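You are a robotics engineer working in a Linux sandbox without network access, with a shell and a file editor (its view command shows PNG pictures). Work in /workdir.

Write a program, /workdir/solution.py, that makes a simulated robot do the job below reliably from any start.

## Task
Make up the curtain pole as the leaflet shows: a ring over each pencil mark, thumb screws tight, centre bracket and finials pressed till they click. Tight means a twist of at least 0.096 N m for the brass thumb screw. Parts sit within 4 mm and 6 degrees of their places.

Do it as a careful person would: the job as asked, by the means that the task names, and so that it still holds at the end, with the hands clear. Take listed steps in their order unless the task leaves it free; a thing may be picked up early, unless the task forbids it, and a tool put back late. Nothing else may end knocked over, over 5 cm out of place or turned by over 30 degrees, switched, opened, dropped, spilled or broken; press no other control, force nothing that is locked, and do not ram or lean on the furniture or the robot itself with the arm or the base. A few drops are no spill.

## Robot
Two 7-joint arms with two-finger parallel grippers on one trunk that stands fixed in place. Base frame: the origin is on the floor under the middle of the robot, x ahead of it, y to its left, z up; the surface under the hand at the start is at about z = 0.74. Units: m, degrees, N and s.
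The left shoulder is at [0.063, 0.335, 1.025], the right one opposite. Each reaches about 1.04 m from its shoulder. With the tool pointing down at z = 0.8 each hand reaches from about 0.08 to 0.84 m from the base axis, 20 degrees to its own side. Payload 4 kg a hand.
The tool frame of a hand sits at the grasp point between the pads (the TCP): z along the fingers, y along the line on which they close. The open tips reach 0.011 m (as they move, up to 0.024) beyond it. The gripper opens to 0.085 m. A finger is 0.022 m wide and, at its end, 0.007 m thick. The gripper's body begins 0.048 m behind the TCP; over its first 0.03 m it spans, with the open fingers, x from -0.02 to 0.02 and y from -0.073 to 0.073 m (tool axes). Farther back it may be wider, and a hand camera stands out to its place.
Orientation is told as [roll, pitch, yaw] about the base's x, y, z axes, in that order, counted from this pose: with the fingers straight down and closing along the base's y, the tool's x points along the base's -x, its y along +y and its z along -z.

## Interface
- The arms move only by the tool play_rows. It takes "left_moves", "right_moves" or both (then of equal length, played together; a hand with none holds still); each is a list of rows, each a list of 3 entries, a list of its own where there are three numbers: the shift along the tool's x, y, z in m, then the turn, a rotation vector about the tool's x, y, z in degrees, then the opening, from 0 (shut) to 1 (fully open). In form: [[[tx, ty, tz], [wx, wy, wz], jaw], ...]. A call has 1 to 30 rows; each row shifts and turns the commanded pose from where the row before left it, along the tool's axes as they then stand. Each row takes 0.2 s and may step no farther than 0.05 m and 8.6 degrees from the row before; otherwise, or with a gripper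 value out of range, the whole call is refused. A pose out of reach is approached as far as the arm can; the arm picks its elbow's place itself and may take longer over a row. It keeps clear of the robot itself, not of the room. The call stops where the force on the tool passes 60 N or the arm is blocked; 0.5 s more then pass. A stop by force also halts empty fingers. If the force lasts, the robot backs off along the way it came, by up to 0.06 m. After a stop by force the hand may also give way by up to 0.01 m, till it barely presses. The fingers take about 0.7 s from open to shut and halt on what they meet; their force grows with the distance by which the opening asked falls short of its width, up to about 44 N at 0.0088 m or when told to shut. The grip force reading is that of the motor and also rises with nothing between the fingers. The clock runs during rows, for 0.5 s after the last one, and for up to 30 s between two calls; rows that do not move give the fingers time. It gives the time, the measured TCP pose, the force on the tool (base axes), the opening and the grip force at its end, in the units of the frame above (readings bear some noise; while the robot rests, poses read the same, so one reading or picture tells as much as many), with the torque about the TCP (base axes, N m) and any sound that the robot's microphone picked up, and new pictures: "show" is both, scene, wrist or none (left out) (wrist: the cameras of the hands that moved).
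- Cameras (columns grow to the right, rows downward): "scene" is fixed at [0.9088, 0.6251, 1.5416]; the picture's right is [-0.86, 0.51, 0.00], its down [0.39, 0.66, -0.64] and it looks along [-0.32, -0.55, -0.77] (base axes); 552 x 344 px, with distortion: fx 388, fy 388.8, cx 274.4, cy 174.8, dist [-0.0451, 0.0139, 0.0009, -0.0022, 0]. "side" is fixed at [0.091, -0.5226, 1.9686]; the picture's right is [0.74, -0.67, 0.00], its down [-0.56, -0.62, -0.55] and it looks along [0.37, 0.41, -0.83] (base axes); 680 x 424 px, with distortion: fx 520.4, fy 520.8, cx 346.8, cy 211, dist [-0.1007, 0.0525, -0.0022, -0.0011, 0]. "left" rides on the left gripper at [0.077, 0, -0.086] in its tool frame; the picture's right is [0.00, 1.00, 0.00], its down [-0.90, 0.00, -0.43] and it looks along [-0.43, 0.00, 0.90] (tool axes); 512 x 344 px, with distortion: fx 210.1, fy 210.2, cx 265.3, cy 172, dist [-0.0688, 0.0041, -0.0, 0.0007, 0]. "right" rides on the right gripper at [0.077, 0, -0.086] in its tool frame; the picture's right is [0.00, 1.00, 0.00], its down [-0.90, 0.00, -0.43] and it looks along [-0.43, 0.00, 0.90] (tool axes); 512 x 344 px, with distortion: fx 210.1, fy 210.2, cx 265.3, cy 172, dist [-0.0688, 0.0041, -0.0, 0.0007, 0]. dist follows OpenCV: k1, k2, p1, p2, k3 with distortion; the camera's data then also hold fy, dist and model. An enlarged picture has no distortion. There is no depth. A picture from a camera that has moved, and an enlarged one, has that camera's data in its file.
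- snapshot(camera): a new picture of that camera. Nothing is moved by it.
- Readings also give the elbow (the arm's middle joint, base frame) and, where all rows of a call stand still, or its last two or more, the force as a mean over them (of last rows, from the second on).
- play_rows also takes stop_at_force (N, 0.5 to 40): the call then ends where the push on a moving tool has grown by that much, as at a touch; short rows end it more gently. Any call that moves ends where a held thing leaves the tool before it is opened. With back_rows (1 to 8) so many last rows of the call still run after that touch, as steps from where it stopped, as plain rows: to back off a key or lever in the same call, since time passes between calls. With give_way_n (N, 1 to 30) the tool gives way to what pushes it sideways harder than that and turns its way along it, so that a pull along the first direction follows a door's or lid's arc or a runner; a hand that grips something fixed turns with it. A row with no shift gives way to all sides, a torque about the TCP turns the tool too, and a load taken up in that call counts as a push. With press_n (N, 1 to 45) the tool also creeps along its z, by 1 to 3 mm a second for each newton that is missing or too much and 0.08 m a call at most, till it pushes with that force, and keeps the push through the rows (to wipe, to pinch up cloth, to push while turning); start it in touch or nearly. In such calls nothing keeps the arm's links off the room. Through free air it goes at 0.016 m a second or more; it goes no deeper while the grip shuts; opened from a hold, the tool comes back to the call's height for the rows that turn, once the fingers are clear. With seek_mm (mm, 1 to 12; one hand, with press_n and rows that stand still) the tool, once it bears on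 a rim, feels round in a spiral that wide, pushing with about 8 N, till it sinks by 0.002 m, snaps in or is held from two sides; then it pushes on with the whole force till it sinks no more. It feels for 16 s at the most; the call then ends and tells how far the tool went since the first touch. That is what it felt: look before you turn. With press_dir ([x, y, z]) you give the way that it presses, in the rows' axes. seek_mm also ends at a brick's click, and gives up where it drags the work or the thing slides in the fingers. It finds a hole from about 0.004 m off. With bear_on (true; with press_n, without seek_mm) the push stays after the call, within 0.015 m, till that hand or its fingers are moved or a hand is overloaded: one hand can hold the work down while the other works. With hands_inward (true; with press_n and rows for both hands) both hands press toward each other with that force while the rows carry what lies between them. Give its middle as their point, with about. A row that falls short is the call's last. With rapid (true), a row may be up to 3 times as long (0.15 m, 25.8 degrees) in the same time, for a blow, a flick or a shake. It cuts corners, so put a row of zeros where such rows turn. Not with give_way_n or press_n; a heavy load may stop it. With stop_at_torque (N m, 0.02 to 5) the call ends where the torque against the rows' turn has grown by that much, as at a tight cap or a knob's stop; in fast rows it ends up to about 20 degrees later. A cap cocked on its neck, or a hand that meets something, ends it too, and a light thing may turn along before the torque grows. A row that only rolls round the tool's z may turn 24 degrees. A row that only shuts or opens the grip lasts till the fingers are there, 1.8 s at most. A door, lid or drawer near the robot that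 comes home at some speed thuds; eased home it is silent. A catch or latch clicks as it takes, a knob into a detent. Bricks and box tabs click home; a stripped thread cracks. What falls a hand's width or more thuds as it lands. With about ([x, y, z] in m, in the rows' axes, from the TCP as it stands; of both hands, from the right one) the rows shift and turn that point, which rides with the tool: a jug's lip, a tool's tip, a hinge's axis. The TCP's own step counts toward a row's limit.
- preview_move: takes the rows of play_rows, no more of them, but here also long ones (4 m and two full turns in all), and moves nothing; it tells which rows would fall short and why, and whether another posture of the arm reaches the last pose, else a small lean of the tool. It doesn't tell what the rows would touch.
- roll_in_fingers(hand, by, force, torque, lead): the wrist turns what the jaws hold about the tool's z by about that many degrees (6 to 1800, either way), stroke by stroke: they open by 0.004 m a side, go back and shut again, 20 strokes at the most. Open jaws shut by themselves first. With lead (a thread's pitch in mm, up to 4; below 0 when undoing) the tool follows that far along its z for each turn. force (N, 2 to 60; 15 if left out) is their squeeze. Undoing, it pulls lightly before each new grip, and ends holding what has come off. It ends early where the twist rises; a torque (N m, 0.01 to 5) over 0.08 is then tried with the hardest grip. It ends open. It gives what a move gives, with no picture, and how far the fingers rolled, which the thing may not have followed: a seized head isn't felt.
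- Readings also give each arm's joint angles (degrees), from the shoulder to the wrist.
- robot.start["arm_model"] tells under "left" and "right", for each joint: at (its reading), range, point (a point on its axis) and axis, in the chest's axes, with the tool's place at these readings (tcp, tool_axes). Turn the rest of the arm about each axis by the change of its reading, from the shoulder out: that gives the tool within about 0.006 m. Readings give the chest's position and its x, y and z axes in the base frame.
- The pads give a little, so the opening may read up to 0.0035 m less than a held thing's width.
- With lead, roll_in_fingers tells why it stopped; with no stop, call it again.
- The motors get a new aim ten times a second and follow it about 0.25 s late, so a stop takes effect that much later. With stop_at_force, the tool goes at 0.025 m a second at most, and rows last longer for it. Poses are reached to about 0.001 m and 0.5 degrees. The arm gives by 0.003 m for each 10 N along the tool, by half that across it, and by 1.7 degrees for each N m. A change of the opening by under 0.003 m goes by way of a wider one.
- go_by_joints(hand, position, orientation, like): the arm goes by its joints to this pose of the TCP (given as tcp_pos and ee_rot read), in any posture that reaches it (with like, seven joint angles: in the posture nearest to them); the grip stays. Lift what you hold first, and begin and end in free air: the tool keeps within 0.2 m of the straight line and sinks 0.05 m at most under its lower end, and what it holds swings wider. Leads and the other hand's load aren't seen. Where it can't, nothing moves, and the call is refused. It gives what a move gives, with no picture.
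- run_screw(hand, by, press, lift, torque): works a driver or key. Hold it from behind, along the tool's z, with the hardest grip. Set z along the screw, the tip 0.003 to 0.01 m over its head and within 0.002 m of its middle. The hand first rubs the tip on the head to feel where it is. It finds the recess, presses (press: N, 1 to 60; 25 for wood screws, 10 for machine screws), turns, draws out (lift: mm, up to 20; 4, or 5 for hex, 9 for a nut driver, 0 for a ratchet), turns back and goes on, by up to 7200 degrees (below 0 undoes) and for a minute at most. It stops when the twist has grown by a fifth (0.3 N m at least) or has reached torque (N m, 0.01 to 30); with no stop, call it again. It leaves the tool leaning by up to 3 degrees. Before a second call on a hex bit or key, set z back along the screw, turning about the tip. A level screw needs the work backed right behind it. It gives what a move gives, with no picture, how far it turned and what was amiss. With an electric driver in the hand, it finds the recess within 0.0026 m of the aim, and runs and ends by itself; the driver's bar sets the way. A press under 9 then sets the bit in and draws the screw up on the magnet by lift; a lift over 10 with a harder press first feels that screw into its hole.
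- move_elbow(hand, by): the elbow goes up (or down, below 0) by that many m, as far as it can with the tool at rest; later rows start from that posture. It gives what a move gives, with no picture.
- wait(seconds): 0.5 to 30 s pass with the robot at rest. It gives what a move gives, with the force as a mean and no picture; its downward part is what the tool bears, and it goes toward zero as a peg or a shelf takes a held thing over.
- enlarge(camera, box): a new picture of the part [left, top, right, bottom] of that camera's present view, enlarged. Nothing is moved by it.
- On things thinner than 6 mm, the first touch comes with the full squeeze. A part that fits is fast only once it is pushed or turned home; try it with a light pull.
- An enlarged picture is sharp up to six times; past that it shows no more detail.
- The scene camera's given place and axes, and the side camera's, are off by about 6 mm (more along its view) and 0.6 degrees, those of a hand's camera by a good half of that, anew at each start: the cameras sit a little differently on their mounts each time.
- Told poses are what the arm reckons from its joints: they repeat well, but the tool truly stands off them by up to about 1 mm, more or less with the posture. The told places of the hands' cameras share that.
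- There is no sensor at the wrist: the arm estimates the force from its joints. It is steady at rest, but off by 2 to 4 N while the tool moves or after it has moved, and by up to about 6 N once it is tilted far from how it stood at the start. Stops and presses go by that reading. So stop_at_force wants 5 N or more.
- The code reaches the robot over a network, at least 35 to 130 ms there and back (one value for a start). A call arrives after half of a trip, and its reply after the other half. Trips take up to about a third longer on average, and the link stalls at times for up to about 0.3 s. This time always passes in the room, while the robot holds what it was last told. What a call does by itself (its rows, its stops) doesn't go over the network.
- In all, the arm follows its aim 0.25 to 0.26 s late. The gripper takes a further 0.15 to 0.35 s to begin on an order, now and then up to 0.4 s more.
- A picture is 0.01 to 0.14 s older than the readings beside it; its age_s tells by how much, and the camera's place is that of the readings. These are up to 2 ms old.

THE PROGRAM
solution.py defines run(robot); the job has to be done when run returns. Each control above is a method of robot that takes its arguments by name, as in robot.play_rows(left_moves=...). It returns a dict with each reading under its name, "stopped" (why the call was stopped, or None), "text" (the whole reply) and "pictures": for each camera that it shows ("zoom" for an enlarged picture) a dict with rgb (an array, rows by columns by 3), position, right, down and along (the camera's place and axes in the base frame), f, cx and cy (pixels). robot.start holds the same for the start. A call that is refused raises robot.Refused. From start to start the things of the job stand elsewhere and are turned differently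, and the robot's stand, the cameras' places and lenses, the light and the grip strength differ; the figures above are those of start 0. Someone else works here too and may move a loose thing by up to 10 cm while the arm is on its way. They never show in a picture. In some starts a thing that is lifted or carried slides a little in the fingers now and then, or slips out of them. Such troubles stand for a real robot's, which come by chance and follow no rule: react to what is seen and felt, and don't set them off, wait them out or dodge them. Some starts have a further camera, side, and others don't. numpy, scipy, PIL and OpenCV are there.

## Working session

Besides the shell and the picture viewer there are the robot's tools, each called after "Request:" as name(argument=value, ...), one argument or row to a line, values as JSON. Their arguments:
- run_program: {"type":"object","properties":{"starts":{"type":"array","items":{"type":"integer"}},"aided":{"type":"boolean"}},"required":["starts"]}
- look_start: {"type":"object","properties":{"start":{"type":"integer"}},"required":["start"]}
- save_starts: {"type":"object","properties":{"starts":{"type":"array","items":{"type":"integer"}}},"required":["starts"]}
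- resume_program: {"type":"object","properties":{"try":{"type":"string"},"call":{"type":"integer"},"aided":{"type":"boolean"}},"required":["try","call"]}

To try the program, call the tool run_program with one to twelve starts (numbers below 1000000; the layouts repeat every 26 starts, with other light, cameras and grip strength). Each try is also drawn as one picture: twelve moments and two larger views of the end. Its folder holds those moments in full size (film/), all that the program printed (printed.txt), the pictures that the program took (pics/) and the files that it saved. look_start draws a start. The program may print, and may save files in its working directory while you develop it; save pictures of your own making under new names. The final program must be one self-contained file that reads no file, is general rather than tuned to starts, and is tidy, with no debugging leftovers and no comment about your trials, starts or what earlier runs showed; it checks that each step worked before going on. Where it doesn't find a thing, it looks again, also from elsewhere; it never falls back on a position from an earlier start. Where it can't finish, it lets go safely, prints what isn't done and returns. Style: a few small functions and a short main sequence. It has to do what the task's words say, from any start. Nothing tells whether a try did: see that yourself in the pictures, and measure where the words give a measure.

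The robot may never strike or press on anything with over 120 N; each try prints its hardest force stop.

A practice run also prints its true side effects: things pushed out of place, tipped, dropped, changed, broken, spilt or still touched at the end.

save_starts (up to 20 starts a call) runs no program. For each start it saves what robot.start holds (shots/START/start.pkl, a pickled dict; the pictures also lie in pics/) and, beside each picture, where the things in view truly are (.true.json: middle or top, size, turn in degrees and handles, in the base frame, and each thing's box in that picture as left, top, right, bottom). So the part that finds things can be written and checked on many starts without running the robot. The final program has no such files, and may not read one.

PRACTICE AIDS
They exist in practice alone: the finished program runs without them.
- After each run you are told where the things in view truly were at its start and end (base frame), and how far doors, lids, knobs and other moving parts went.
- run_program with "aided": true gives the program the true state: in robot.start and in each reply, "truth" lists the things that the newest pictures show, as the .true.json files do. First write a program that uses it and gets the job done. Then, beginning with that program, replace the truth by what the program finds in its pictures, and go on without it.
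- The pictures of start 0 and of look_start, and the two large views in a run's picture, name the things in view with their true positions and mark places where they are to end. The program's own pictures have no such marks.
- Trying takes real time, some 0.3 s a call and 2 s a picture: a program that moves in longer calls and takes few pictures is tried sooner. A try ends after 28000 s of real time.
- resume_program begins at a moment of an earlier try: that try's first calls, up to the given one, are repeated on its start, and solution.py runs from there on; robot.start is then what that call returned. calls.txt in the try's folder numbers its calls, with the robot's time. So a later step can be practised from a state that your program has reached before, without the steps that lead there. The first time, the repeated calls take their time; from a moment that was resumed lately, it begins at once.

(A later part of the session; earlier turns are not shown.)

View /workdir/pics/m.png

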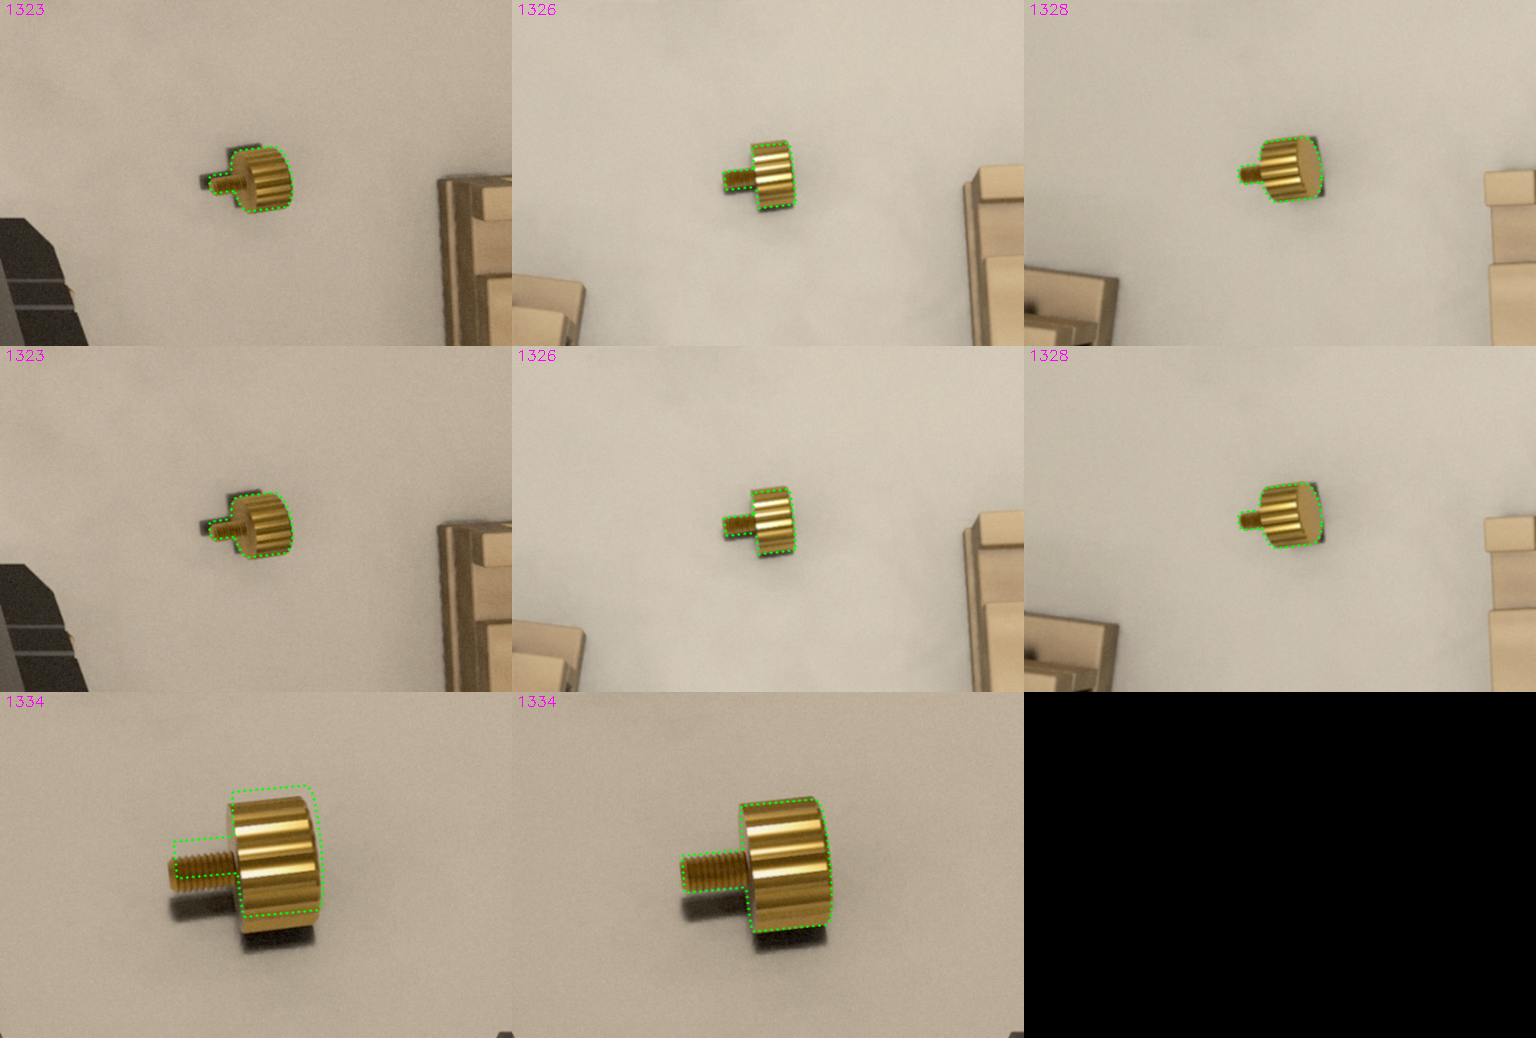

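```bash
cd /workdir/dev; wc -l *.py | head -40; cat f_arm.py
```

```text
    82 a_geom.py
    65 b_kin.py
    74 c_shape.py
   197 d_see.py
   143 e_parts.py
   371 f_arm.py
    89 g_find.py
   269 g_survey.py
   451 h_hold.py
   456 i_steps.py
    52 k_main.py
    31 lib0.py
    25 m_1.py
    27 m_10.py
    27 m_2.py
    33 m_3.py
     6 m_3a.py
    19 m_4.py
    20 m_5.py
    24 m_6.py
    37 m_7.py
    15 m_8.py
     7 m_9.py
    32 m_drop.py
    48 m_flat.py
    36 m_full.py
    37 m_quick.py
    65 m_ring.py
    40 m_slip.py
    15 m_survey.py
    17 mont.py
    13 msheet.py
     8 truth.py
    13 v.py
    49 x_util.py
    64 y_draw.py
    52 y_mock.py
    21 y_off.py
    38 y_shape.py
   118 z_dev.py
# ---------------------------------------------------------------- the room and the arms

CAMERA_AS_TOLD = shift(0.0769, 0, -0.0861) @ turn(Y, -25.5) @ turn(Z, 90)
FULL_GAP = 0.085


class Trouble(Exception):
    """A step did not work out."""


def expect(condition, complaint):
    if not condition:
        raise Trouble(complaint)


def moved_balls(T, balls):
    """Balls carried by each of the poses T."""
    T = np.reshape(T, (-1, 4, 4))
    centres = np.einsum("nij,mj->nmi", T[:, :3, :3], balls[:, :3]) + T[:, None, :3, 3]
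    return np.c_[centres.reshape(-1, 3), np.tile(balls[:, 3], len(T))]


def link_balls(side, joints):
    elbow, wrist, _ = forward(side, np.atleast_2d(joints))
    points = [SHOULDERS[side] + s * (elbow - SHOULDERS[side]) for s in np.linspace(0.4, 1, 5)]
    points = np.vstack(points + [elbow + s * (wrist - elbow) for s in np.linspace(0.2, 1, 5)])
    return np.c_[points, np.full(len(points), 0.058)]


def crowding(gaps):
    """A cost for passing this close to things; infinite where something would be touched."""
    return np.inf if gaps.min() < 0.0008 else np.sum((np.clip(0.01 - gaps, 0, None) / 0.005) ** 2)


class Cell:
    """The robot and all that is known of the table."""

    def __init__(self, robot):
        self.robot, self.reply = robot, dict(robot.start)
        self.arms = {side: Arm(self, side) for side in OUTWARD}
        self.things, self.batten = [], None
        self.front, self.right, self.left = 0.45, -0.54, 0.44       # bounds for the hands until the table is seen
        self.table, self.pressed = None, None
        self.chance, self.variety = np.random.default_rng(0), 0.0      # so that a try that failed is not just repeated

    def call(self, control, **arguments):
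        """Any control but a camera; a click is put down to the part that was last pressed."""
        reply = getattr(self.robot, control)(**arguments)
        self.reply.update(reply)
        for arm in self.arms.values():
            arm.pose = arm.told_pose()
        if self.pressed and any(sound in reply.get("heard", "") for sound in ("snap", "click")):
            self.pressed.fast = True
        return reply

    def loose(self, kind):
        return [t for t in self.things if t.kind is kind and t.carrier is None]

    def seated(self, kind=None):
        return [t for t in self.things if t.carrier is self.batten and kind in (None, t.kind)]

    def on_table(self, x, y):
        return cv2.pointPolygonTest(self.table, (float(x), float(y)), False) >= 0

    def keep_out(self):
        """The table, the space past its ends, and the space behind the work, where the leaflet stands."""
        boxes = [(shift(self.front + 0.48, 0, TABLE - 0.1), (1, 3, 0.1984)),
                 (shift(0.5, self.left + 0.572, 1), (3, 1, 3)), (shift(0.5, self.right - 0.58, 0.3), (3, 1, 1))]
        if self.batten is None:
            return boxes + [(shift(1, 0, TABLE), (1.1, 3, 0.24)), (shift(1.35, 0, 1), (1, 3, 1))]
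        places = apply(inv(self.batten.pose), [t.pose[:3, 3] for t in self.things if t.carrier is None])
        rear = places[np.abs(places[:, 1]) < 0.38, 0].max() + 0.07
        return boxes + [(self.batten.pose @ shift(rear) @ turn(Y, 15) @ shift(0.15, 0, 0.18), (0.3, 0.7, 0.4))]

    def obstacles(self, ignore=(), more=()):
        things = [t for t in self.things if t not in ignore and not isinstance(t.carrier, Arm)]
        return boxes_of(things, self.keep_out() + list(more))


def gaps_to(obstacles, balls):
    """The least distance from the balls to each box."""
    frames, halves = obstacles
    gaps = np.full(len(frames), 1.0)
    low, high = balls[:, :3].min(0), balls[:, :3].max(0)
    middle = np.abs(frames[:, :3, :3] @ ((low + high) / 2) + frames[:, :3, 3]) - halves
    near = (middle < np.abs(frames[:, :3, :3]) @ ((high - low) / 2) + 0.08).all(1)
    centres = balls[:, :3] @ np.swapaxes(frames[near, :3, :3], 1, 2) + frames[near, None, :3, 3]
    out = np.abs(centres) - halves[near, None]
    distance = np.linalg.norm(np.maximum(out, 0), axis=2) + np.minimum(out.max(2), 0) - balls[:, 3]
    gaps[near] = distance.min(1)
    return gaps


def along_path(poses, step=0.015):
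    """Poses on the straight lines through these, no farther apart than the step and 10 degrees."""
    path = [poses[0][None]]
    for A, B in zip(poses, poses[1:]):
        offset, rotation = B[:3, 3] - A[:3, 3], rotvec(A.T[:3, :3] @ B[:3, :3])
        shares = np.linspace(0, 1, int(max(np.linalg.norm(offset) / step, np.linalg.norm(rotation) / 10)) + 2)[1:, None]
        path.append(np.tile(A, (len(shares), 1, 1)))
        path[-1][:, :3, :3] = A[:3, :3] @ Rotation.from_rotvec(shares * rotation, degrees=True).as_matrix()
        path[-1][:, :3, 3] += shares * offset
    return np.vstack(path)


def over(T, height=0.99):
    """A pose above T and above all that stands on the table."""
    return shift(-0.02, 0, max(0.01, height - T[2, 3])) @ T


class Arm:
    def __init__(self, cell, side):
        self.cell, self.side, self.out = cell, side, OUTWARD[side]
        self.camera, self.offsets = CAMERA_AS_TOLD, []
        self.aim = self.pose = self.told_pose()
        self.opening, self.grip, self.lane = FULL_GAP, None, []

    def read(self, name):
        return np.array(self.cell.reply[f"{self.side}_{name}"])

    def told_pose(self):
        turned = Rotation.from_euler("xyz", self.read("ee_rot"), degrees=True).as_matrix()
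        return pose(self.read("tcp_pos"), turned @ TOOL_DOWN)

    @property
    def gap(self):
        return float(self.read("finger_gap"))

    @property
    def other(self):
        return self.cell.arms["right" if self.side == "left" else "left"]

    @property
    def load(self):
        return next((t for t in self.cell.things if t.carrier is self), None)

    @property
    def rest(self):
        return shift(0.6, 0.38 * self.out, 1.04) @ leaning(0, 22)

    def balls(self):
        balls = hand_balls(self.gap)
        return np.vstack([balls, moved_balls(self.load.local, self.load.kind.balls)]) if self.load else balls

    # planning

    def strains(self, poses):
        """For each posture of the arm, its joint angles at these poses, and how hard it is to go through them so."""
        joints, strain = map(np.array, zip(*[postures(self.side, T) for T in poses]))
        wrist_roll = np.abs(np.diff(joints[..., 4], axis=0)).max(0, initial=0)
        return joints.swapaxes(0, 1), strain.max(0) + np.minimum(wrist_roll / 90, 1.5) ** 2

    def roomy(self, poses, obstacles, near=None):
        """The strains and first joint angles of the postures in which the links stay clear at these poses; the
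        easiest comes first, if need be with a liking for those near to given joint angles."""
        joints, strain = self.strains(poses)
        for k in np.argsort(strain if near is None else strain + np.abs(joints[:, 0] - near).max(1) / 100):
            if np.isfinite(strain[k]) and gaps_to(obstacles, link_balls(self.side, joints[k])).min() > 0.005:
                yield strain[k], joints[k, 0]

    def cost(self, poses, openings, obstacles):
        """How hard it is for the hand to pass through these poses in straight lines, with an opening for each leg."""
        balls = [moved_balls(along_path(poses[n:n + 2]), hand_balls(gap)) for n, gap in enumerate(openings)]
        cost = crowding(gaps_to(obstacles, np.vstack(balls)))
        return cost + next(self.roomy(poses, obstacles), [np.inf])[0] if np.isfinite(cost) else cost

    def body(self, joints, balls):
        return np.vstack([link_balls(self.side, joints), moved_balls(forward(self.side, joints)[2], balls)])

    def swing_test(self, obstacles, ends, margin):
        """A test of the straight way between two sets of joint angles: the arm must keep the margin from everything,
        or at least stay as far off as it is at the ends of its whole route."""
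        own, others = self.balls(), self.other.body(self.other.read("joint angles"), self.other.balls()[::3])

        def gaps(joints):
            balls = self.body(joints, own)
            big = balls[balls[:, 3] > 0.0075]
            to_other_arm = (cdist(big[:, :3], others[:, :3]) - big[:, 3:] - others[:, 3]).min()
            return np.append(gaps_to(obstacles, balls), to_other_arm)

        def clear(start, end):
            way = np.linspace(start, end, int(np.abs(end - start).max() / 3) + 3)
            return all((gaps(joints) > least).all() for joints in (way[len(way) // 2], way[1::5], way))

        least = np.minimum(margin, gaps(np.array(ends)) - 0.002)
        return clear

    def lifted(self, T, joints, clear):
        """Joint angles for T that are near to these and can be reached from them; failing that, the same."""
        choices, strain = postures(self.side, T)
        best = np.argsort(strain + np.abs(choices - joints).max(1) / 10)[:3]
        return next((choices[k] for k in best if np.isfinite(strain[k]) and clear(joints, choices[k])), joints)

    def detours(self, start, end):
        """Joint angles halfway between two sets, with the hand lifted, and more and more scattered."""
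        scatter = self.cell.chance.normal((0, -25, 0, 0, 0, 0, 0), (20, 15, 20, 20, 25, 25, 25), (150, 7))
        vias = (start + end) / 2 + np.linspace(0, 1, 150)[:, None] * scatter
        tips = forward(self.side, vias)[2][:, :3, 3]
        allowed = ((vias > JOINT_LOW + 12) & (vias < JOINT_HIGH - 12)).all(1) & (vias[:, 1] > 5)
        return vias[allowed & (tips[:, 0] > 0.4) & (tips[:, 2] > 0.95) & (tips[:, 2] < 1.25)]

    def chains(self, now, end, T, clear):
        """Ever wider ways between two sets of joint angles; a load is kept low if it can be, lest it fall far."""
        yield [now, end]
        for height in (0.91, 0.99) if self.load else (0.99,):
            up, down = self.lifted(over(self.pose, height), now, clear), self.lifted(over(T, height), end, clear)
            yield from ([now, *stops, end] for stops in ([down], [up], [up, down]))
        yield from ([now, *stops, down, end] for via in self.detours(up, down) for stops in ([up, via], [via]))

    def route(self, poses, margin):
        """Joint angles along a clear way to the first of these poses."""
        obstacles, now = self.cell.obstacles(), self.read("joint angles")
        for _, end in itertools.islice(self.roomy(poses, obstacles, now), 4):
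            clear = self.swing_test(obstacles, (now, end), margin)
            for chain in self.chains(now, end, poses[0], clear):
                if all(clear(a, b) for a, b in zip(chain, chain[1:])):
                    return chain
        return None

    def stays_near_line(self, start, end):
        """Whether the tool keeps near its straight line on the straight way between two sets of joint angles."""
        track = forward(self.side, np.linspace(start, end, 21))[2][:, :3, 3]
        return (np.linalg.norm(track - np.linspace(track[0], track[-1], 21), axis=1).max() < 0.12
                and track[:, 2].min() > track[[0, -1], 2].min() - 0.03 and np.abs(end - start).max() < 150)

    # moving

    def swing(self, T, joints):
        """Go by the joints; False if the robot will not."""
        orientation = Rotation.from_matrix(T[:3, :3] @ TOOL_DOWN).as_euler("xyz", degrees=True)
        try:
            stopped = self.cell.call("go_by_joints", hand=self.side, position=T[:3, 3].tolist(),
                                     orientation=orientation.tolist(), like=joints.tolist())["stopped"]
        except self.cell.robot.Refused:
            return False
        self.aim = self.pose if stopped else T
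        expect(not stopped, stopped)
        return True

    def follow(self, start, end, T):
        """Go the straight way between two sets of joint angles, to the pose T: in one swing if that can be done,
        else by halves, and the shortest pieces by rows."""
        middle = (start + end) / 2
        halfway = forward(self.side, middle)[2]
        if self.stays_near_line(start, end) and self.swing(T, end):
            return
        if np.abs(end - start).max() < 25:
            self.go(halfway, T)
        else:
            self.follow(start, middle, halfway)
            self.follow(middle, end, T)

    def travel(self, *poses):
        """Go through free air to the first pose, in a posture that suits the others too."""
        self.lane = []
        expect(np.isfinite(self.strains(poses)[1].min()), f"the {self.side} hand cannot reach there")
        chain = self.route(poses, 0.02)
        if chain is None:
            self.move(over(self.pose), stop_at_force=15)
            chain = self.route(poses, 0.02) or self.route(poses, 0.008)
        expect(chain, f"the {self.side} arm has no clear way")
        for start, end in zip(chain, chain[1:]):
            if end is not start:
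                self.follow(start, end, poses[0] if end is chain[-1] else forward(self.side, end)[2])

    def park(self):
        if apart(self.pose, self.rest)[0] > 0.02:
            self.travel(self.rest)

    def rows(self, poses, speed, spin):
        """Rows that take the aim through these poses; each makes up for the rounding of the one before."""
        rows = []
        for goal in poses:
            start = self.aim
            distance, degrees = apart(start, goal)
            count = int(max(distance / speed, degrees / spin) / 0.2) + 1
            for k in range(count):
                step = inv(self.aim) @ between(start, goal, (k + 1) / count)
                offset, rotation = step[:3, 3].round(4), rotvec(step).round(1)
                rows.append([offset.tolist(), rotation.tolist(), self.opening / FULL_GAP])
                self.aim = self.aim @ twist(np.r_[offset, np.radians(rotation)])
        return rows

    def still(self, count=1):
        return [[[0, 0, 0], [0, 0, 0], self.opening / FULL_GAP]] * count

    def play(self, rows, **options):
        """Gives the reason if the rows were cut short; the robot then aims at where the hand is."""
        reply = self.cell.call("play_rows", **{f"{self.side}_moves": rows}, **options)
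        stopped = reply["stopped"] or next((remark for remark in reply if "out of reach" in remark), None)
        if stopped:
            self.aim = self.pose
        return stopped

    def move(self, *poses, speed=0.12, spin=40, **options):
        """Straight lines through these poses; gives the reason if the move was stopped."""
        rows = self.rows(poses, speed, spin)
        for k in range(0, len(rows), 30):
            stopped = self.play(rows[k:k + 30], **options)
            if stopped:
                return stopped
        return None

    def go(self, *poses, **options):
        """A move through free air."""
        stopped = self.move(*poses, **options)
        distance, degrees = apart(self.pose, self.aim)
        if distance > 0.0018 or degrees > 0.9:
            self.aim = self.pose
        expect(not stopped and distance < 0.015, stopped or f"the {self.side} hand fell short")

    def settle(self, T):
        """Go to T and trim the aim until the measured pose agrees."""
        if apart(self.pose, T)[0] > 0.002:
            self.go(T, speed=0.06)
        for _ in range(2):
            distance, degrees = apart(self.pose, T)
            if distance > 0.0008 or degrees > 0.7:
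                self.trim(T)

    def trim(self, T):
        self.move(between(self.aim, self.aim @ inv(self.pose) @ T, 0.6))

    def open_to(self, opening):
        self.opening = float(np.clip(opening, 0, FULL_GAP))
        self.play(self.still())

    def push(self, direction, newtons, slack=0.005):
        """Push along a direction (batten axes) until the force has grown by so much, and ease off.
        The arm gives about 1 mm for each newton; the slack is the free way allowed for besides."""
        way = (slack + 0.001 * newtons) * self.cell.batten.pose[:3, :3] @ direction
        if not self.move(pose(way) @ self.pose, speed=0.015, stop_at_force=newtons):
            self.move(self.pose)

    def bear_down(self, newtons):
        self.play(self.still(8), press_n=newtons, press_dir=(-self.pose[2, :3]).tolist(), bear_on=True)
        self.aim = self.pose

    # looking

    def picture(self, frame):
        """An enlarged picture. Its camera's place tells where the hand has come to rest since the last reading,
        but for a steady offset between the two."""
        data = self.cell.robot.enlarge(camera=self.side, box=[int(v) for v in frame])["pictures"]["zoom"]
        axes = Rotation.from_matrix(np.column_stack([data["right"], data["down"], data["along"]])).as_matrix()
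        tool, told = pose(data["position"], axes) @ inv(CAMERA_AS_TOLD), self.told_pose()
        self.offsets.append(np.r_[told[:3, 3] - tool[:3, 3], np.radians(rotvec(told @ inv(tool)))])
        offset = twist(np.median(self.offsets, axis=0))
        self.pose = pose(tool[:3, 3] + offset[:3, 3], offset[:3, :3] @ tool[:3, :3])
        return Picture(data, self)

    def look(self, points, margin=0.01):
        """An enlarged picture that takes in these points (base frame)."""
        lens = self.cell.robot.start["pictures"][self.side]
        size = np.array(lens["rgb"].shape[1::-1])
        seen = apply(inv(self.pose @ self.camera), np.atleast_2d(points))
        seen[:, 2] = np.maximum(seen[:, 2], 0.03)
        ray = np.clip(np.vstack([(seen[:, :2] + m) / seen[:, 2:] for m in (-margin, margin)]), -1.5, 1.5)
        uv = (lens["cx"], lens["cy"]) + lens["f"] * ray * (1 + lens["dist"][0] * np.sum(ray ** 2, 1, keepdims=True))
        uv = np.clip(uv, 0, size)
        span = size * max(1 / 6, (np.ptp(uv, axis=0) / size).max())
        corner = np.clip((uv.min(0) + uv.max(0) - span) / 2, 0, size - span)
        return self.picture(np.r_[corner, corner + span])


def viewpoint(target, heading, lean, distance):
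    """The tool pose that puts the target in the middle of the hand camera's picture."""
    camera = pose(R=(leaning(heading, lean) @ CAMERA_AS_TOLD)[:3, :3])
    return pose(target) @ camera @ shift(z=-distance) @ inv(CAMERA_AS_TOLD)
```

```bash
cd /workdir/dev; cat i_steps.py
```

```text
# ---------------------------------------------------------------- places on the batten (end is 1 or -1, along its y)

POLE_START, POLE_END, SLEEVE_MIDDLE, SHOE_STOP = 0.002, 0.204, 0.02, 0.1945
DROOP = 2.3          # degrees by which a half pole hangs in the centre bracket until its end bracket carries it
THREAD, THREAD_LENGTH = 6 * 360, 0.006     # from a thumb screw's first touch to its seat
FLUTES = 24
HANGING = POLE_RADIUS + RING_WIRE - RING_RADIUS


def facing(end):
    return turn(Z, 90 - 90 * end)


def sleeve(end):
    """The frame about which a half pole tilts; y points to the pole's tip."""
    return facing(end) @ shift(0, SLEEVE_MIDDLE, POLE_AXIS)


def pole_place(end, droop=0.0):
    return sleeve(end) @ turn(X, -droop) @ shift(y=POLE_START - SLEEVE_MIDDLE)


def screw_place(end, to_go=0.0):
    return shift(0, SLEEVE_MIDDLE * end, POLE_AXIS + POLE_RADIUS + THREAD_LENGTH * to_go / THREAD)


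def around(pole, y, drop=0.0):
    """The place of a ring that is around a seated pole, at this distance along the batten."""
    start, along = pole.local[:3, 3], pole.local[:3, 1]
    return pose(start + along * (y - start[1]) / along[1] + drop * Z)


def seated_at(cell, kind, place):
    middle = pose(kind.middle)
    return next((t for t in cell.seated(kind) if apart(t.place @ middle, place @ middle)[0] < 0.012), None)


def pole_at(cell, end):
    return seated_at(cell, POLE, pole_place(end))


def arm_at(cell, end):
    return cell.arms["left" if end > 0 else "right"]


def rehang_rings(cell, end):
    """The rings follow their half pole."""
    pole = pole_at(cell, end)
    for ring in cell.seated(RING):
        if ring.place[1, 3] * end > 0:
            ring.local, ring.place = (around(pole, T[1, 3], HANGING) for T in (ring.local, ring.place))


def check_pole(arms, end, droop_spread=0.3):
    """Look at a seated half pole, which has some play in its sleeve."""
    cell = arms[0].cell
    pole, swung = pole_at(cell, end), [turn(Z, degrees * e) for degrees in (1.2, 2.4) for e in ENDS]
    pictures = [arm.look(apply(pole.pose, box((0, 130, 0), (16, 180, 16)))) for arm in arms]
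    fits = fits_from(pictures, pole, (0.4, 2, 0.4, droop_spread, 0, 1), cell.batten.pose @ sleeve(end), swung)
    pole.missing = not accept(pole, *fits[0])
    expect(not pole.missing, "the half pole is not in its place")
    rehang_rings(cell, end)


# ---------------------------------------------------------------- pressing, holding down and checking

def hand_boxes(T, gap):
    """The room that a hand takes, roughly."""
    return [(T @ shift(x, 0, z), size) for x, z, size in (
        (0, 0.005, (0.03, gap + 0.03, 0.045)), (0, -0.05, (0.042, 0.6 * gap + 0.085, 0.07)),
        (0, -0.2, (0.088, 0.088, 0.24)), (0.07, -0.135, (0.07, 0.09, 0.125)))]


def bring_tips(arm, points, direction, beside):
    """Bring the shut fingers just short of one of these points of the work, to push along a direction (batten
    frame), clear of the other hand at the poses `beside`. Gives the poses by which to go back."""
    cell = arm.cell
    toward = [cell.batten.pose @ pose(point, Rotation.align_vectors(direction, -Z)[0].as_matrix()) for point in points]
    tips = [tip for T in toward for tip in tip_poses(T @ shift(z=0.007), (0, 20, 35, 50))]
    moves = [([T @ shift(z=-0.06), T, T], [0, 0]) for T in tips]
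    room = [(T, np.add(size, 0.04)) for tool in beside for T, size in hand_boxes(tool, arm.other.gap)]
    cost, k = easiest(arm, moves, cell.obstacles(more=room))
    expect(np.isfinite(cost), "no room to press on the work")
    arm.open_to(0)
    arm.travel(*moves[k][0])
    arm.go(moves[k][0][-1])
    return moves[k][0][1::-1]


@contextlib.contextmanager
def held_down(arm, end, beside=()):
    """While this arm pushes along the batten at one end, the other holds it down toward the other end."""
    helper = arm.other
    points = [(0, -0.238 * end, PLATE_TOP), (-0.02, -0.238 * end, PLATE_TOP), (-0.028, -0.13 * end, 0.022)]
    back = bring_tips(helper, points, -Z, [arm.pose, *beside])
    helper.bear_down(25)
    try:
        yield
    finally:
        helper.move(shift(z=0.03) @ helper.pose)
        helper.aim = helper.pose
    helper.go(back[-1])


def press_till_click(arm, part, direction, forces):
    """Press along a direction, harder each time, until the part has been heard to click."""
    for newtons in forces:
        if not part.fast:
            arm.push(direction, newtons)


def push_with_tips(arm, part, point, direction, forces):
    """Push a seated part home by a point of it: gently, and then with these forces until it clicks."""
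    back = bring_tips(arm, [apply(part.local, point)], direction, [arm.other.pose])
    arm.cell.pressed = part
    arm.push(direction, 8, slack=0.012 + apart(part.local, part.place)[0])
    press_till_click(arm, part, direction, forces)
    arm.go(*back)


def push_inward(cell, part, point, end, forces=()):
    arm = arm_at(cell, end)
    arm.park()
    with held_down(arm, end):
        push_with_tips(arm, part, point, -end * Y, forces)


def look_over(cell, y):
    """Bring the nearer hand's camera before this place along the batten; gives the arm."""
    target = apply(cell.batten.pose, (0, y, 0.07))
    arm = arm_at(cell, target[1] + 0.06)
    arm.other.park()
    view = viewpoint(target, yaw_of(cell.batten.pose), 55, 0.22)
    if np.any(np.greater(apart(arm.pose, view), (0.05, 10))):
        arm.travel(view)
    return arm


def sits(arm, part, lenient=False):
    """Whether a part is seen within 3 mm of its place along the batten, near it otherwise, and hardly turned."""
    middle = apply(part.place, part.kind.middle)
    check_batten(arm, middle[1])
    picture = arm.look(apply(part.pose, part.kind.corners), 0.012)
    spread = (1.5, 3, 1, 3, 0, 5) if part.kind is RING else (1.5, 3, 1, 1, 1, 1)
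    frame = arm.cell.batten.pose @ pose(apply(part.local, part.kind.middle))
    part.missing = not accept(part, *fits_from([picture], part, spread, frame, NEARBY)[0])
    expect(not part.missing, f"the {part.kind.name} is not to be seen in its place")
    sure = part.kind is not RING or see_seam(picture, part)
    error, degrees = apply(part.local, part.kind.middle) - middle, apart(part.local, part.place)[1]
    log('    PLACE', part.kind.name, sure, np.round(error * 1000, 1), np.round(rotvec(part.local @ inv(part.place)), 1))
    straight = degrees < 15 if lenient else degrees < 5 and sure
    return abs(error[1]) < 0.003 and np.linalg.norm(error) < 0.007 and straight


def confirm(cell, part, mend):
    """Look at a part that has been left on the batten, and mend its seat if need be.
    A ring that is still slightly rolled after that does not hold up the job."""
    for tries_left in (3, 2, 1, 0):
        if sits(look_over(cell, apply(part.place, part.kind.middle)[1]), part, part.kind is RING and not tries_left):
            part.local = part.place
            return
        expect(tries_left, f"the {part.kind.name} is not in its place")
        mend()


def slide_in(arm, start, home, direction, newtons):
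    """Slide the load from one pose on the batten to another, a little past it, and see that it got there."""
    arm.cell.pressed = arm.load
    for _ in range(3):
        line_up(arm, start)
        arm.move(tool_for(arm, pose(0.003 * direction) @ home), speed=0.025, stop_at_force=newtons)
        if arm.load.fast:
            return
        check_batten(arm, home[1, 3])
        check_grip(arm)
        see_load(arm)
        log('    SHORT', (home[:3, 3] - on_batten(arm.cell, arm.load)[:3, 3]) * 1000)
        if (home[:3, 3] - on_batten(arm.cell, arm.load)[:3, 3]) @ direction < 0.003:
            return
    raise Trouble(f"the {arm.load.kind.name} does not go in")


# ---------------------------------------------------------------- the leaflet's steps
# Each step does what is still to be done of it, and then looks at the result.

def fit_centre_bracket(cell):
    home = shift(z=PLATE_TOP)
    if not seated_at(cell, CENTRE, home):
        start = shift(z=0.022) @ home
        arm = fetch(cell, CENTRE, [start, home])
        slide_in(arm, start, shift(z=0.003) @ home, -Z, 8)
        press_till_click(arm, arm.load, -Z, (12, 20))
        let_go(arm, cell.batten, home)
    bracket = seated_at(cell, CENTRE, home)

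    def press():
        push_with_tips(look_over(cell, 0), bracket, (0, 0, BLOCK_TOP - PLATE_TOP), -Z, (15, 28, 40))

    confirm(cell, bracket, press)
    if not bracket.fast:
        press()
    expect(bracket.fast, "the centre bracket has not clicked")


def fit_pole(cell, end):
    home = pole_place(end)
    if not pole_at(cell, end):
        start = home @ shift(y=0.042)
        arm = fetch(cell, POLE, [start, home], [arm_at(cell, end)])
        with held_down(arm, end, [tool_for(arm, home)]):
            slide_in(arm, start, home, -end * Y, 14)
            arm.load.place = pole_place(end, DROOP)
            let_go(arm, cell.batten, arm.load.place)
    pole = pole_at(cell, end)
    confirm(cell, pole, lambda: push_inward(cell, pole, (0, 0.216, 0), end))


def start_screw(cell, end):
    """Stand a thumb screw in its hole and give it the first part of a turn."""
    resting = screw_place(end, THREAD)
    start = shift(z=0.009) @ resting
    arm = fetch(cell, SCREW, [start, resting, resting @ turn(Z, -20), resting @ turn(Z, -40)])
    arm.load.place = screw_place(end)
    for _ in range(3):
        line_up(arm, start)
        arm.move(tool_for(arm, shift(z=-0.005) @ resting), speed=0.01, stop_at_force=5)
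        height = on_batten(cell, arm.load)[2, 3] - resting[2, 3]
        log('    screw rests at', height * 1000)
        if height < 0.0014:
            break
    arm.move(*[tool_for(arm, shift(z=height - 0.002) @ resting @ turn(Z, -a)) for a in range(0, 41, 8)])
    let_go(arm, cell.batten, screw_place(end, THREAD - 40))


def flute_phase(picture, screw):
    """Where the flutes of a screw's knob stand, as an angle in which a whole turn is one flute."""
    a = np.linspace(0, 2 * np.pi, 240, endpoint=False)
    rim = np.stack([np.c_[r * np.cos(a), r * np.sin(a), np.full(len(a), 0.0217)] for r in (0.0085, 0.009, 0.0095)])
    uv = picture.pixels(apply(picture.view @ screw.pose, rim))
    level = np.log(picture.colours(uv).sum(2) + 10)
    level -= ndimage.uniform_filter1d(level, len(a) // FLUTES, mode="wrap")
    return np.degrees(np.angle(np.sum(level * ~picture.under(picture.blind, uv) * np.exp(1j * FLUTES * a))))


def swings(cell, end, heading, grip, degrees):
    """Tool poses that turn a seated screw clockwise, about this heading of the hand."""
    steps = np.linspace(degrees / 2, -degrees / 2, int(degrees / 8.4) + 2)
    return [cell.batten.pose @ screw_place(end) @ turn(Z, heading + a) @ grip.pose for a in steps]


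def stroke(arm, tools):
    """Grip the knob, turn it through these tool poses, let go and swing back."""
    arm.open_to(0)
    expect(abs(arm.gap - SCREW.grips[0].width) < 0.003, "the fingers have missed the thumb screw")
    arm.move(*tools[1:], spin=45)
    arm.opening = 0.028
    arm.play(arm.still() + arm.rows(tools[-2::-1], 0.1, 45))


def see_knob(arm, screw):
    """Follow the batten, which may shift a little under the strokes, by the knob between the fingers."""
    picture = arm.look(apply(screw.pose, (0, 0, 0.018)), 0.02)
    local = screw.local
    screw.missing = not accept(screw, *fit([picture], screw, (5, 5, 0.1, 0.1, 0.1, 0), 0.007))
    expect(not screw.missing, "the thumb screw is not in its hole")
    drift, phase = screw.pose @ inv(local) @ inv(arm.cell.batten.pose), flute_phase(picture, screw)
    arm.cell.batten.pose, screw.local = drift @ arm.cell.batten.pose, local
    return phase


def reach_knob(cell, screw, end):
    """Bring a hand over a screw's knob; gives the arm, and the heading and grip that suit the strokes."""
    choices = list(itertools.product(cell.arms.values(), range(-60, 61, 15), SCREW.grips[:3]))
    moves = [swings(cell, end, heading, grip, 80)[::2] for _, heading, grip in choices]
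    obstacles = cell.obstacles([screw])
    costs = [c[0].cost([m[0] @ shift(z=-0.06)] + m, [0.028] * len(m), obstacles) for c, m in zip(choices, moves)]
    expect(np.isfinite(min(costs)), "no room to turn the thumb screw")
    (arm, heading, grip), tools = choices[np.argmin(costs)], moves[np.argmin(costs)]
    arm.other.park()
    arm.travel(tools[0] @ shift(z=-0.06), *tools)
    arm.open_to(0.034)
    check_batten(arm, 0)
    see_knob(arm, screw)
    arm.go(swings(cell, end, heading, grip, 80)[0])
    return arm, heading, grip


def tighten_screw(cell, screw, end):
    """Turn a started screw with long strokes to near its seat, then with short ones until the pads, at their
    hardest grip, slip on the knob twice running: that takes about twice the twist that counts as tight."""
    arm, heading, grip = reach_knob(cell, screw, end)
    to_go = min((screw.local[2, 3] - screw.place[2, 3]) / THREAD_LENGTH, 1) * THREAD
    for count in range(int(to_go - 100) // 80):
        if count % 6 == 0:
            see_knob(arm, screw)
            arm.settle(swings(cell, end, heading, grip, 80)[0])
        stroke(arm, swings(cell, end, heading, grip, 80))
        screw.local = screw_place(end, to_go - 80 * (count + 1))
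    slips, short = 0, 1.5 * 360 / FLUTES
    arm.go(*swings(cell, end, heading + 25, grip, 30), swings(cell, end, heading, grip, short)[0])
    phase = see_knob(arm, screw)
    for _ in range(int(1.2 * THREAD / short)):
        arm.settle(swings(cell, end, heading, grip, short)[0])
        stroke(arm, swings(cell, end, heading, grip, short))
        before, phase = phase, see_knob(arm, screw)
        slips = slips + 1 if abs((phase - before + 180) % 360 - 180) < 50 else 0
        log('    flute', round((phase - before) % 360), slips)
        if slips == 2:
            screw.local, screw.fast = screw.place, True
            break
    arm.go(arm.aim @ shift(z=-0.06))
    expect(screw.fast, "the thumb screw does not get tight")


def fit_screw(cell, end):
    if not seated_at(cell, SCREW, screw_place(end)):
        start_screw(cell, end)
    screw = seated_at(cell, SCREW, screw_place(end))
    if not screw.fast:
        tighten_screw(cell, screw, end)
    confirm(cell, screw, lambda: tighten_screw(cell, screw, end))
    pole_at(cell, end).fast = True


def lower_ring(arm, end, y, drop=0.0):
    """Take the ring, which is around the pole, to this place along it, and let it go once it bears on the pole.
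    Let go above the pole or to one side of it, it would roll, and its eyelet would not hang straight down."""
    pole = pole_at(arm.cell, end)
    arm.go(tool_for(arm, around(pole, y, drop)), speed=0.08)
    check_load(arm)
    check_batten(arm, y)
    check_pole([arm], end)
    bearing = around(pole, y, HANGING - 0.001)
    check_reach(arm, [around(pole, y, drop), bearing])
    arm.go(tool_for(arm, bearing), speed=0.02)
    for _ in range(4):
        error = inv(bearing) @ on_batten(arm.cell, arm.load)
        roll = rotvec(error)[1] + np.degrees(error[0, 3] / (RING_RADIUS - RING_WIRE))
        log('    READY', np.round(error[:3, 3] * 1000, 2), np.round(rotvec(error), 1), round(roll, 1))
        if abs(roll) < 1.2 and abs(error[1, 3]) < 0.0012 and abs(error[2, 3]) < 0.0006:
            break
        arm.trim(tool_for(arm, bearing))
    arm.load.place = around(pole, y, HANGING)
    let_go(arm, arm.cell.batten, arm.load.place)


def shift_ring(cell, ring, end, y):
    """Ease a ring that hangs amiss just off the pole, and hang it anew; whatever happens, it is left on the pole."""
    pole, drop = pole_at(cell, end), HANGING + 0.0025
    path = [cell.batten.pose @ T for T in (ring.local, around(pole, ring.local[1, 3], drop), around(pole, y, drop))]
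    planner = Planner(cell, ring)
    ways = ranked(planner.brought(planner.taken(way, ring.pose), path) for way in planner.usual)
    way = cheapest(way for way in ways if np.allclose(way.here, way.there))
    expect(way is not NO_WAY, "no room to shift the ring")
    grasp(way)
    try:
        way.arm.go(tool_for(way.arm, around(pole, on_batten(cell, ring)[1, 3], drop)), speed=0.03)
        lower_ring(way.arm, end, y, drop)
    finally:
        if way.arm.load:
            let_go(way.arm, cell.batten, on_batten(cell, ring))


def hang_ring(cell, end, mark):
    pole, y = pole_at(cell, end), mark * end
    if not seated_at(cell, RING, around(pole, y, HANGING)):
        arm = fetch(cell, RING, [around(pole, 0.24 * end), around(pole, y), around(pole, y, HANGING + 0.0006)])
        check_pole([arm], end)
        arm.go(tool_for(arm, around(pole, 0.24 * end)))
        lower_ring(arm, end, y)
    ring = seated_at(cell, RING, around(pole, y, HANGING))
    confirm(cell, ring, lambda: shift_ring(cell, ring, end, y))


@contextlib.contextmanager
def held_level(arm, end, beside):
    """While this arm works at the pose `beside`, the other takes the drooping pole between two rings and levels it."""
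    cell, helper, pole = arm.cell, arm.other, pole_at(arm.cell, end)
    point = np.array([0, (MARKS[0] + MARKS[1]) / 2 - POLE_START, 0])
    holds = [pose(point) @ turn(Y, -roll * end) @ Grip((0, 0, 0), -90, -skew, 0.016, 0.008).pose
             for skew in (15, 0, 30) for roll in (70, 55, 40)]
    moves = [([pole.pose @ hold @ shift(z=-0.06), pole.pose @ hold], [0.03]) for hold in holds]
    cost, k = easiest(helper, moves, cell.obstacles([pole], hand_boxes(beside, arm.gap)))
    expect(np.isfinite(cost), "no room to lift the half pole")
    helper.open_to(0.03)
    helper.travel(*moves[k][0])
    check_pole([helper, arm], end, 0.5)
    helper.settle(pole.pose @ holds[k])
    for opening in (0.0215, 0.018, 0.0145, 0):       # by steps, since a jerk would roll the rings
        helper.open_to(opening)
    in_hand = inv(helper.pose) @ pole.pose
    pole.pose = helper.pose @ shift(y=-apply(in_hand, point)[1]) @ in_hand
    for _ in range(3):
        pivot, in_hand = cell.batten.pose @ sleeve(end), inv(helper.pose) @ pole.pose
        lift = pose(R=Rotation.align_vectors(Y, (inv(pivot) @ pole.pose)[:3, 1])[0].as_matrix())
        helper.settle(pivot @ lift @ inv(pivot) @ helper.pose)
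        pole.pose = helper.pose @ in_hand
        check_pole([helper, arm], end, 1)
        if apart(around(pole, POLE_END * end), shift(0, POLE_END * end, POLE_AXIS))[0] < 0.001:
            break
    yield
    helper.open_to(0.03)
    helper.go(helper.pose @ shift(z=-0.06))


def slide_into_shoe(arm, end, start, home):
    """Lower the end bracket onto the batten beyond the pole's tip, and slide it over the pole into its shoe."""
    for _ in range(3):
        line_up(arm, start)
        arm.move(tool_for(arm, shift(z=-0.008) @ start), speed=0.008, stop_at_force=6)
        sunk = on_batten(arm.cell, arm.load)[2, 3] - PLATE_TOP - 0.0005
        arm.move(tool_for(arm, shift(0, -0.003 * end, sunk) @ home), speed=0.02, stop_at_force=10)
        check_batten(arm, 0.17 * end)
        check_grip(arm)
        if on_batten(arm.cell, arm.load)[1, 3] * end < SHOE_STOP + 0.008:
            return
        arm.go(tool_for(arm, shift(z=-0.004) @ start), speed=0.04)
    raise Trouble("the end bracket does not go into its shoe")


def fit_end_bracket(cell, end):
    home = shift(0, SHOE_STOP * end, PLATE_TOP)
    if not seated_at(cell, END, home):
        start = shift(0, 0.04 * end, 0.004) @ home
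        beyond = shift(y=0.016 * end) @ start
        arm = fetch(cell, END, [beyond, start, shift(z=-0.004) @ start, home], [arm_at(cell, end)])
        with held_level(arm, end, tool_for(arm, home)):
            arm.go(tool_for(arm, beyond))
            slide_into_shoe(arm, end, start, home)
        let_go(arm, cell.batten, home)
    bracket, pole = seated_at(cell, END, home), pole_at(cell, end)
    pole.local = pole.place = pole_place(end, 0.3)
    rehang_rings(cell, end)
    confirm(cell, bracket, lambda: push_inward(cell, bracket, (0, 0.007 * end, 0.02), end))


def fit_finial(cell, end):
    home = facing(end) @ shift(0, POLE_END, POLE_AXIS) @ turn(X, -90)
    if not seated_at(cell, FINIAL, home):
        start = home @ shift(z=0.022)
        arm = fetch(cell, FINIAL, [start, home], [arm_at(cell, end)])
        with held_down(arm, end, [tool_for(arm, home)]):
            slide_in(arm, start, home @ shift(z=0.003), -end * Y, 8)
            press_till_click(arm, arm.load, -end * Y, (10, 14))
            let_go(arm, cell.batten, home)
    finial = seated_at(cell, FINIAL, home)

    def press():
        push_inward(cell, finial, (0, 0, 0.05), end, (12, 18))

    confirm(cell, finial, press)
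    if not finial.fast:
        press()
    expect(finial.fast, "the finial has not clicked")
```

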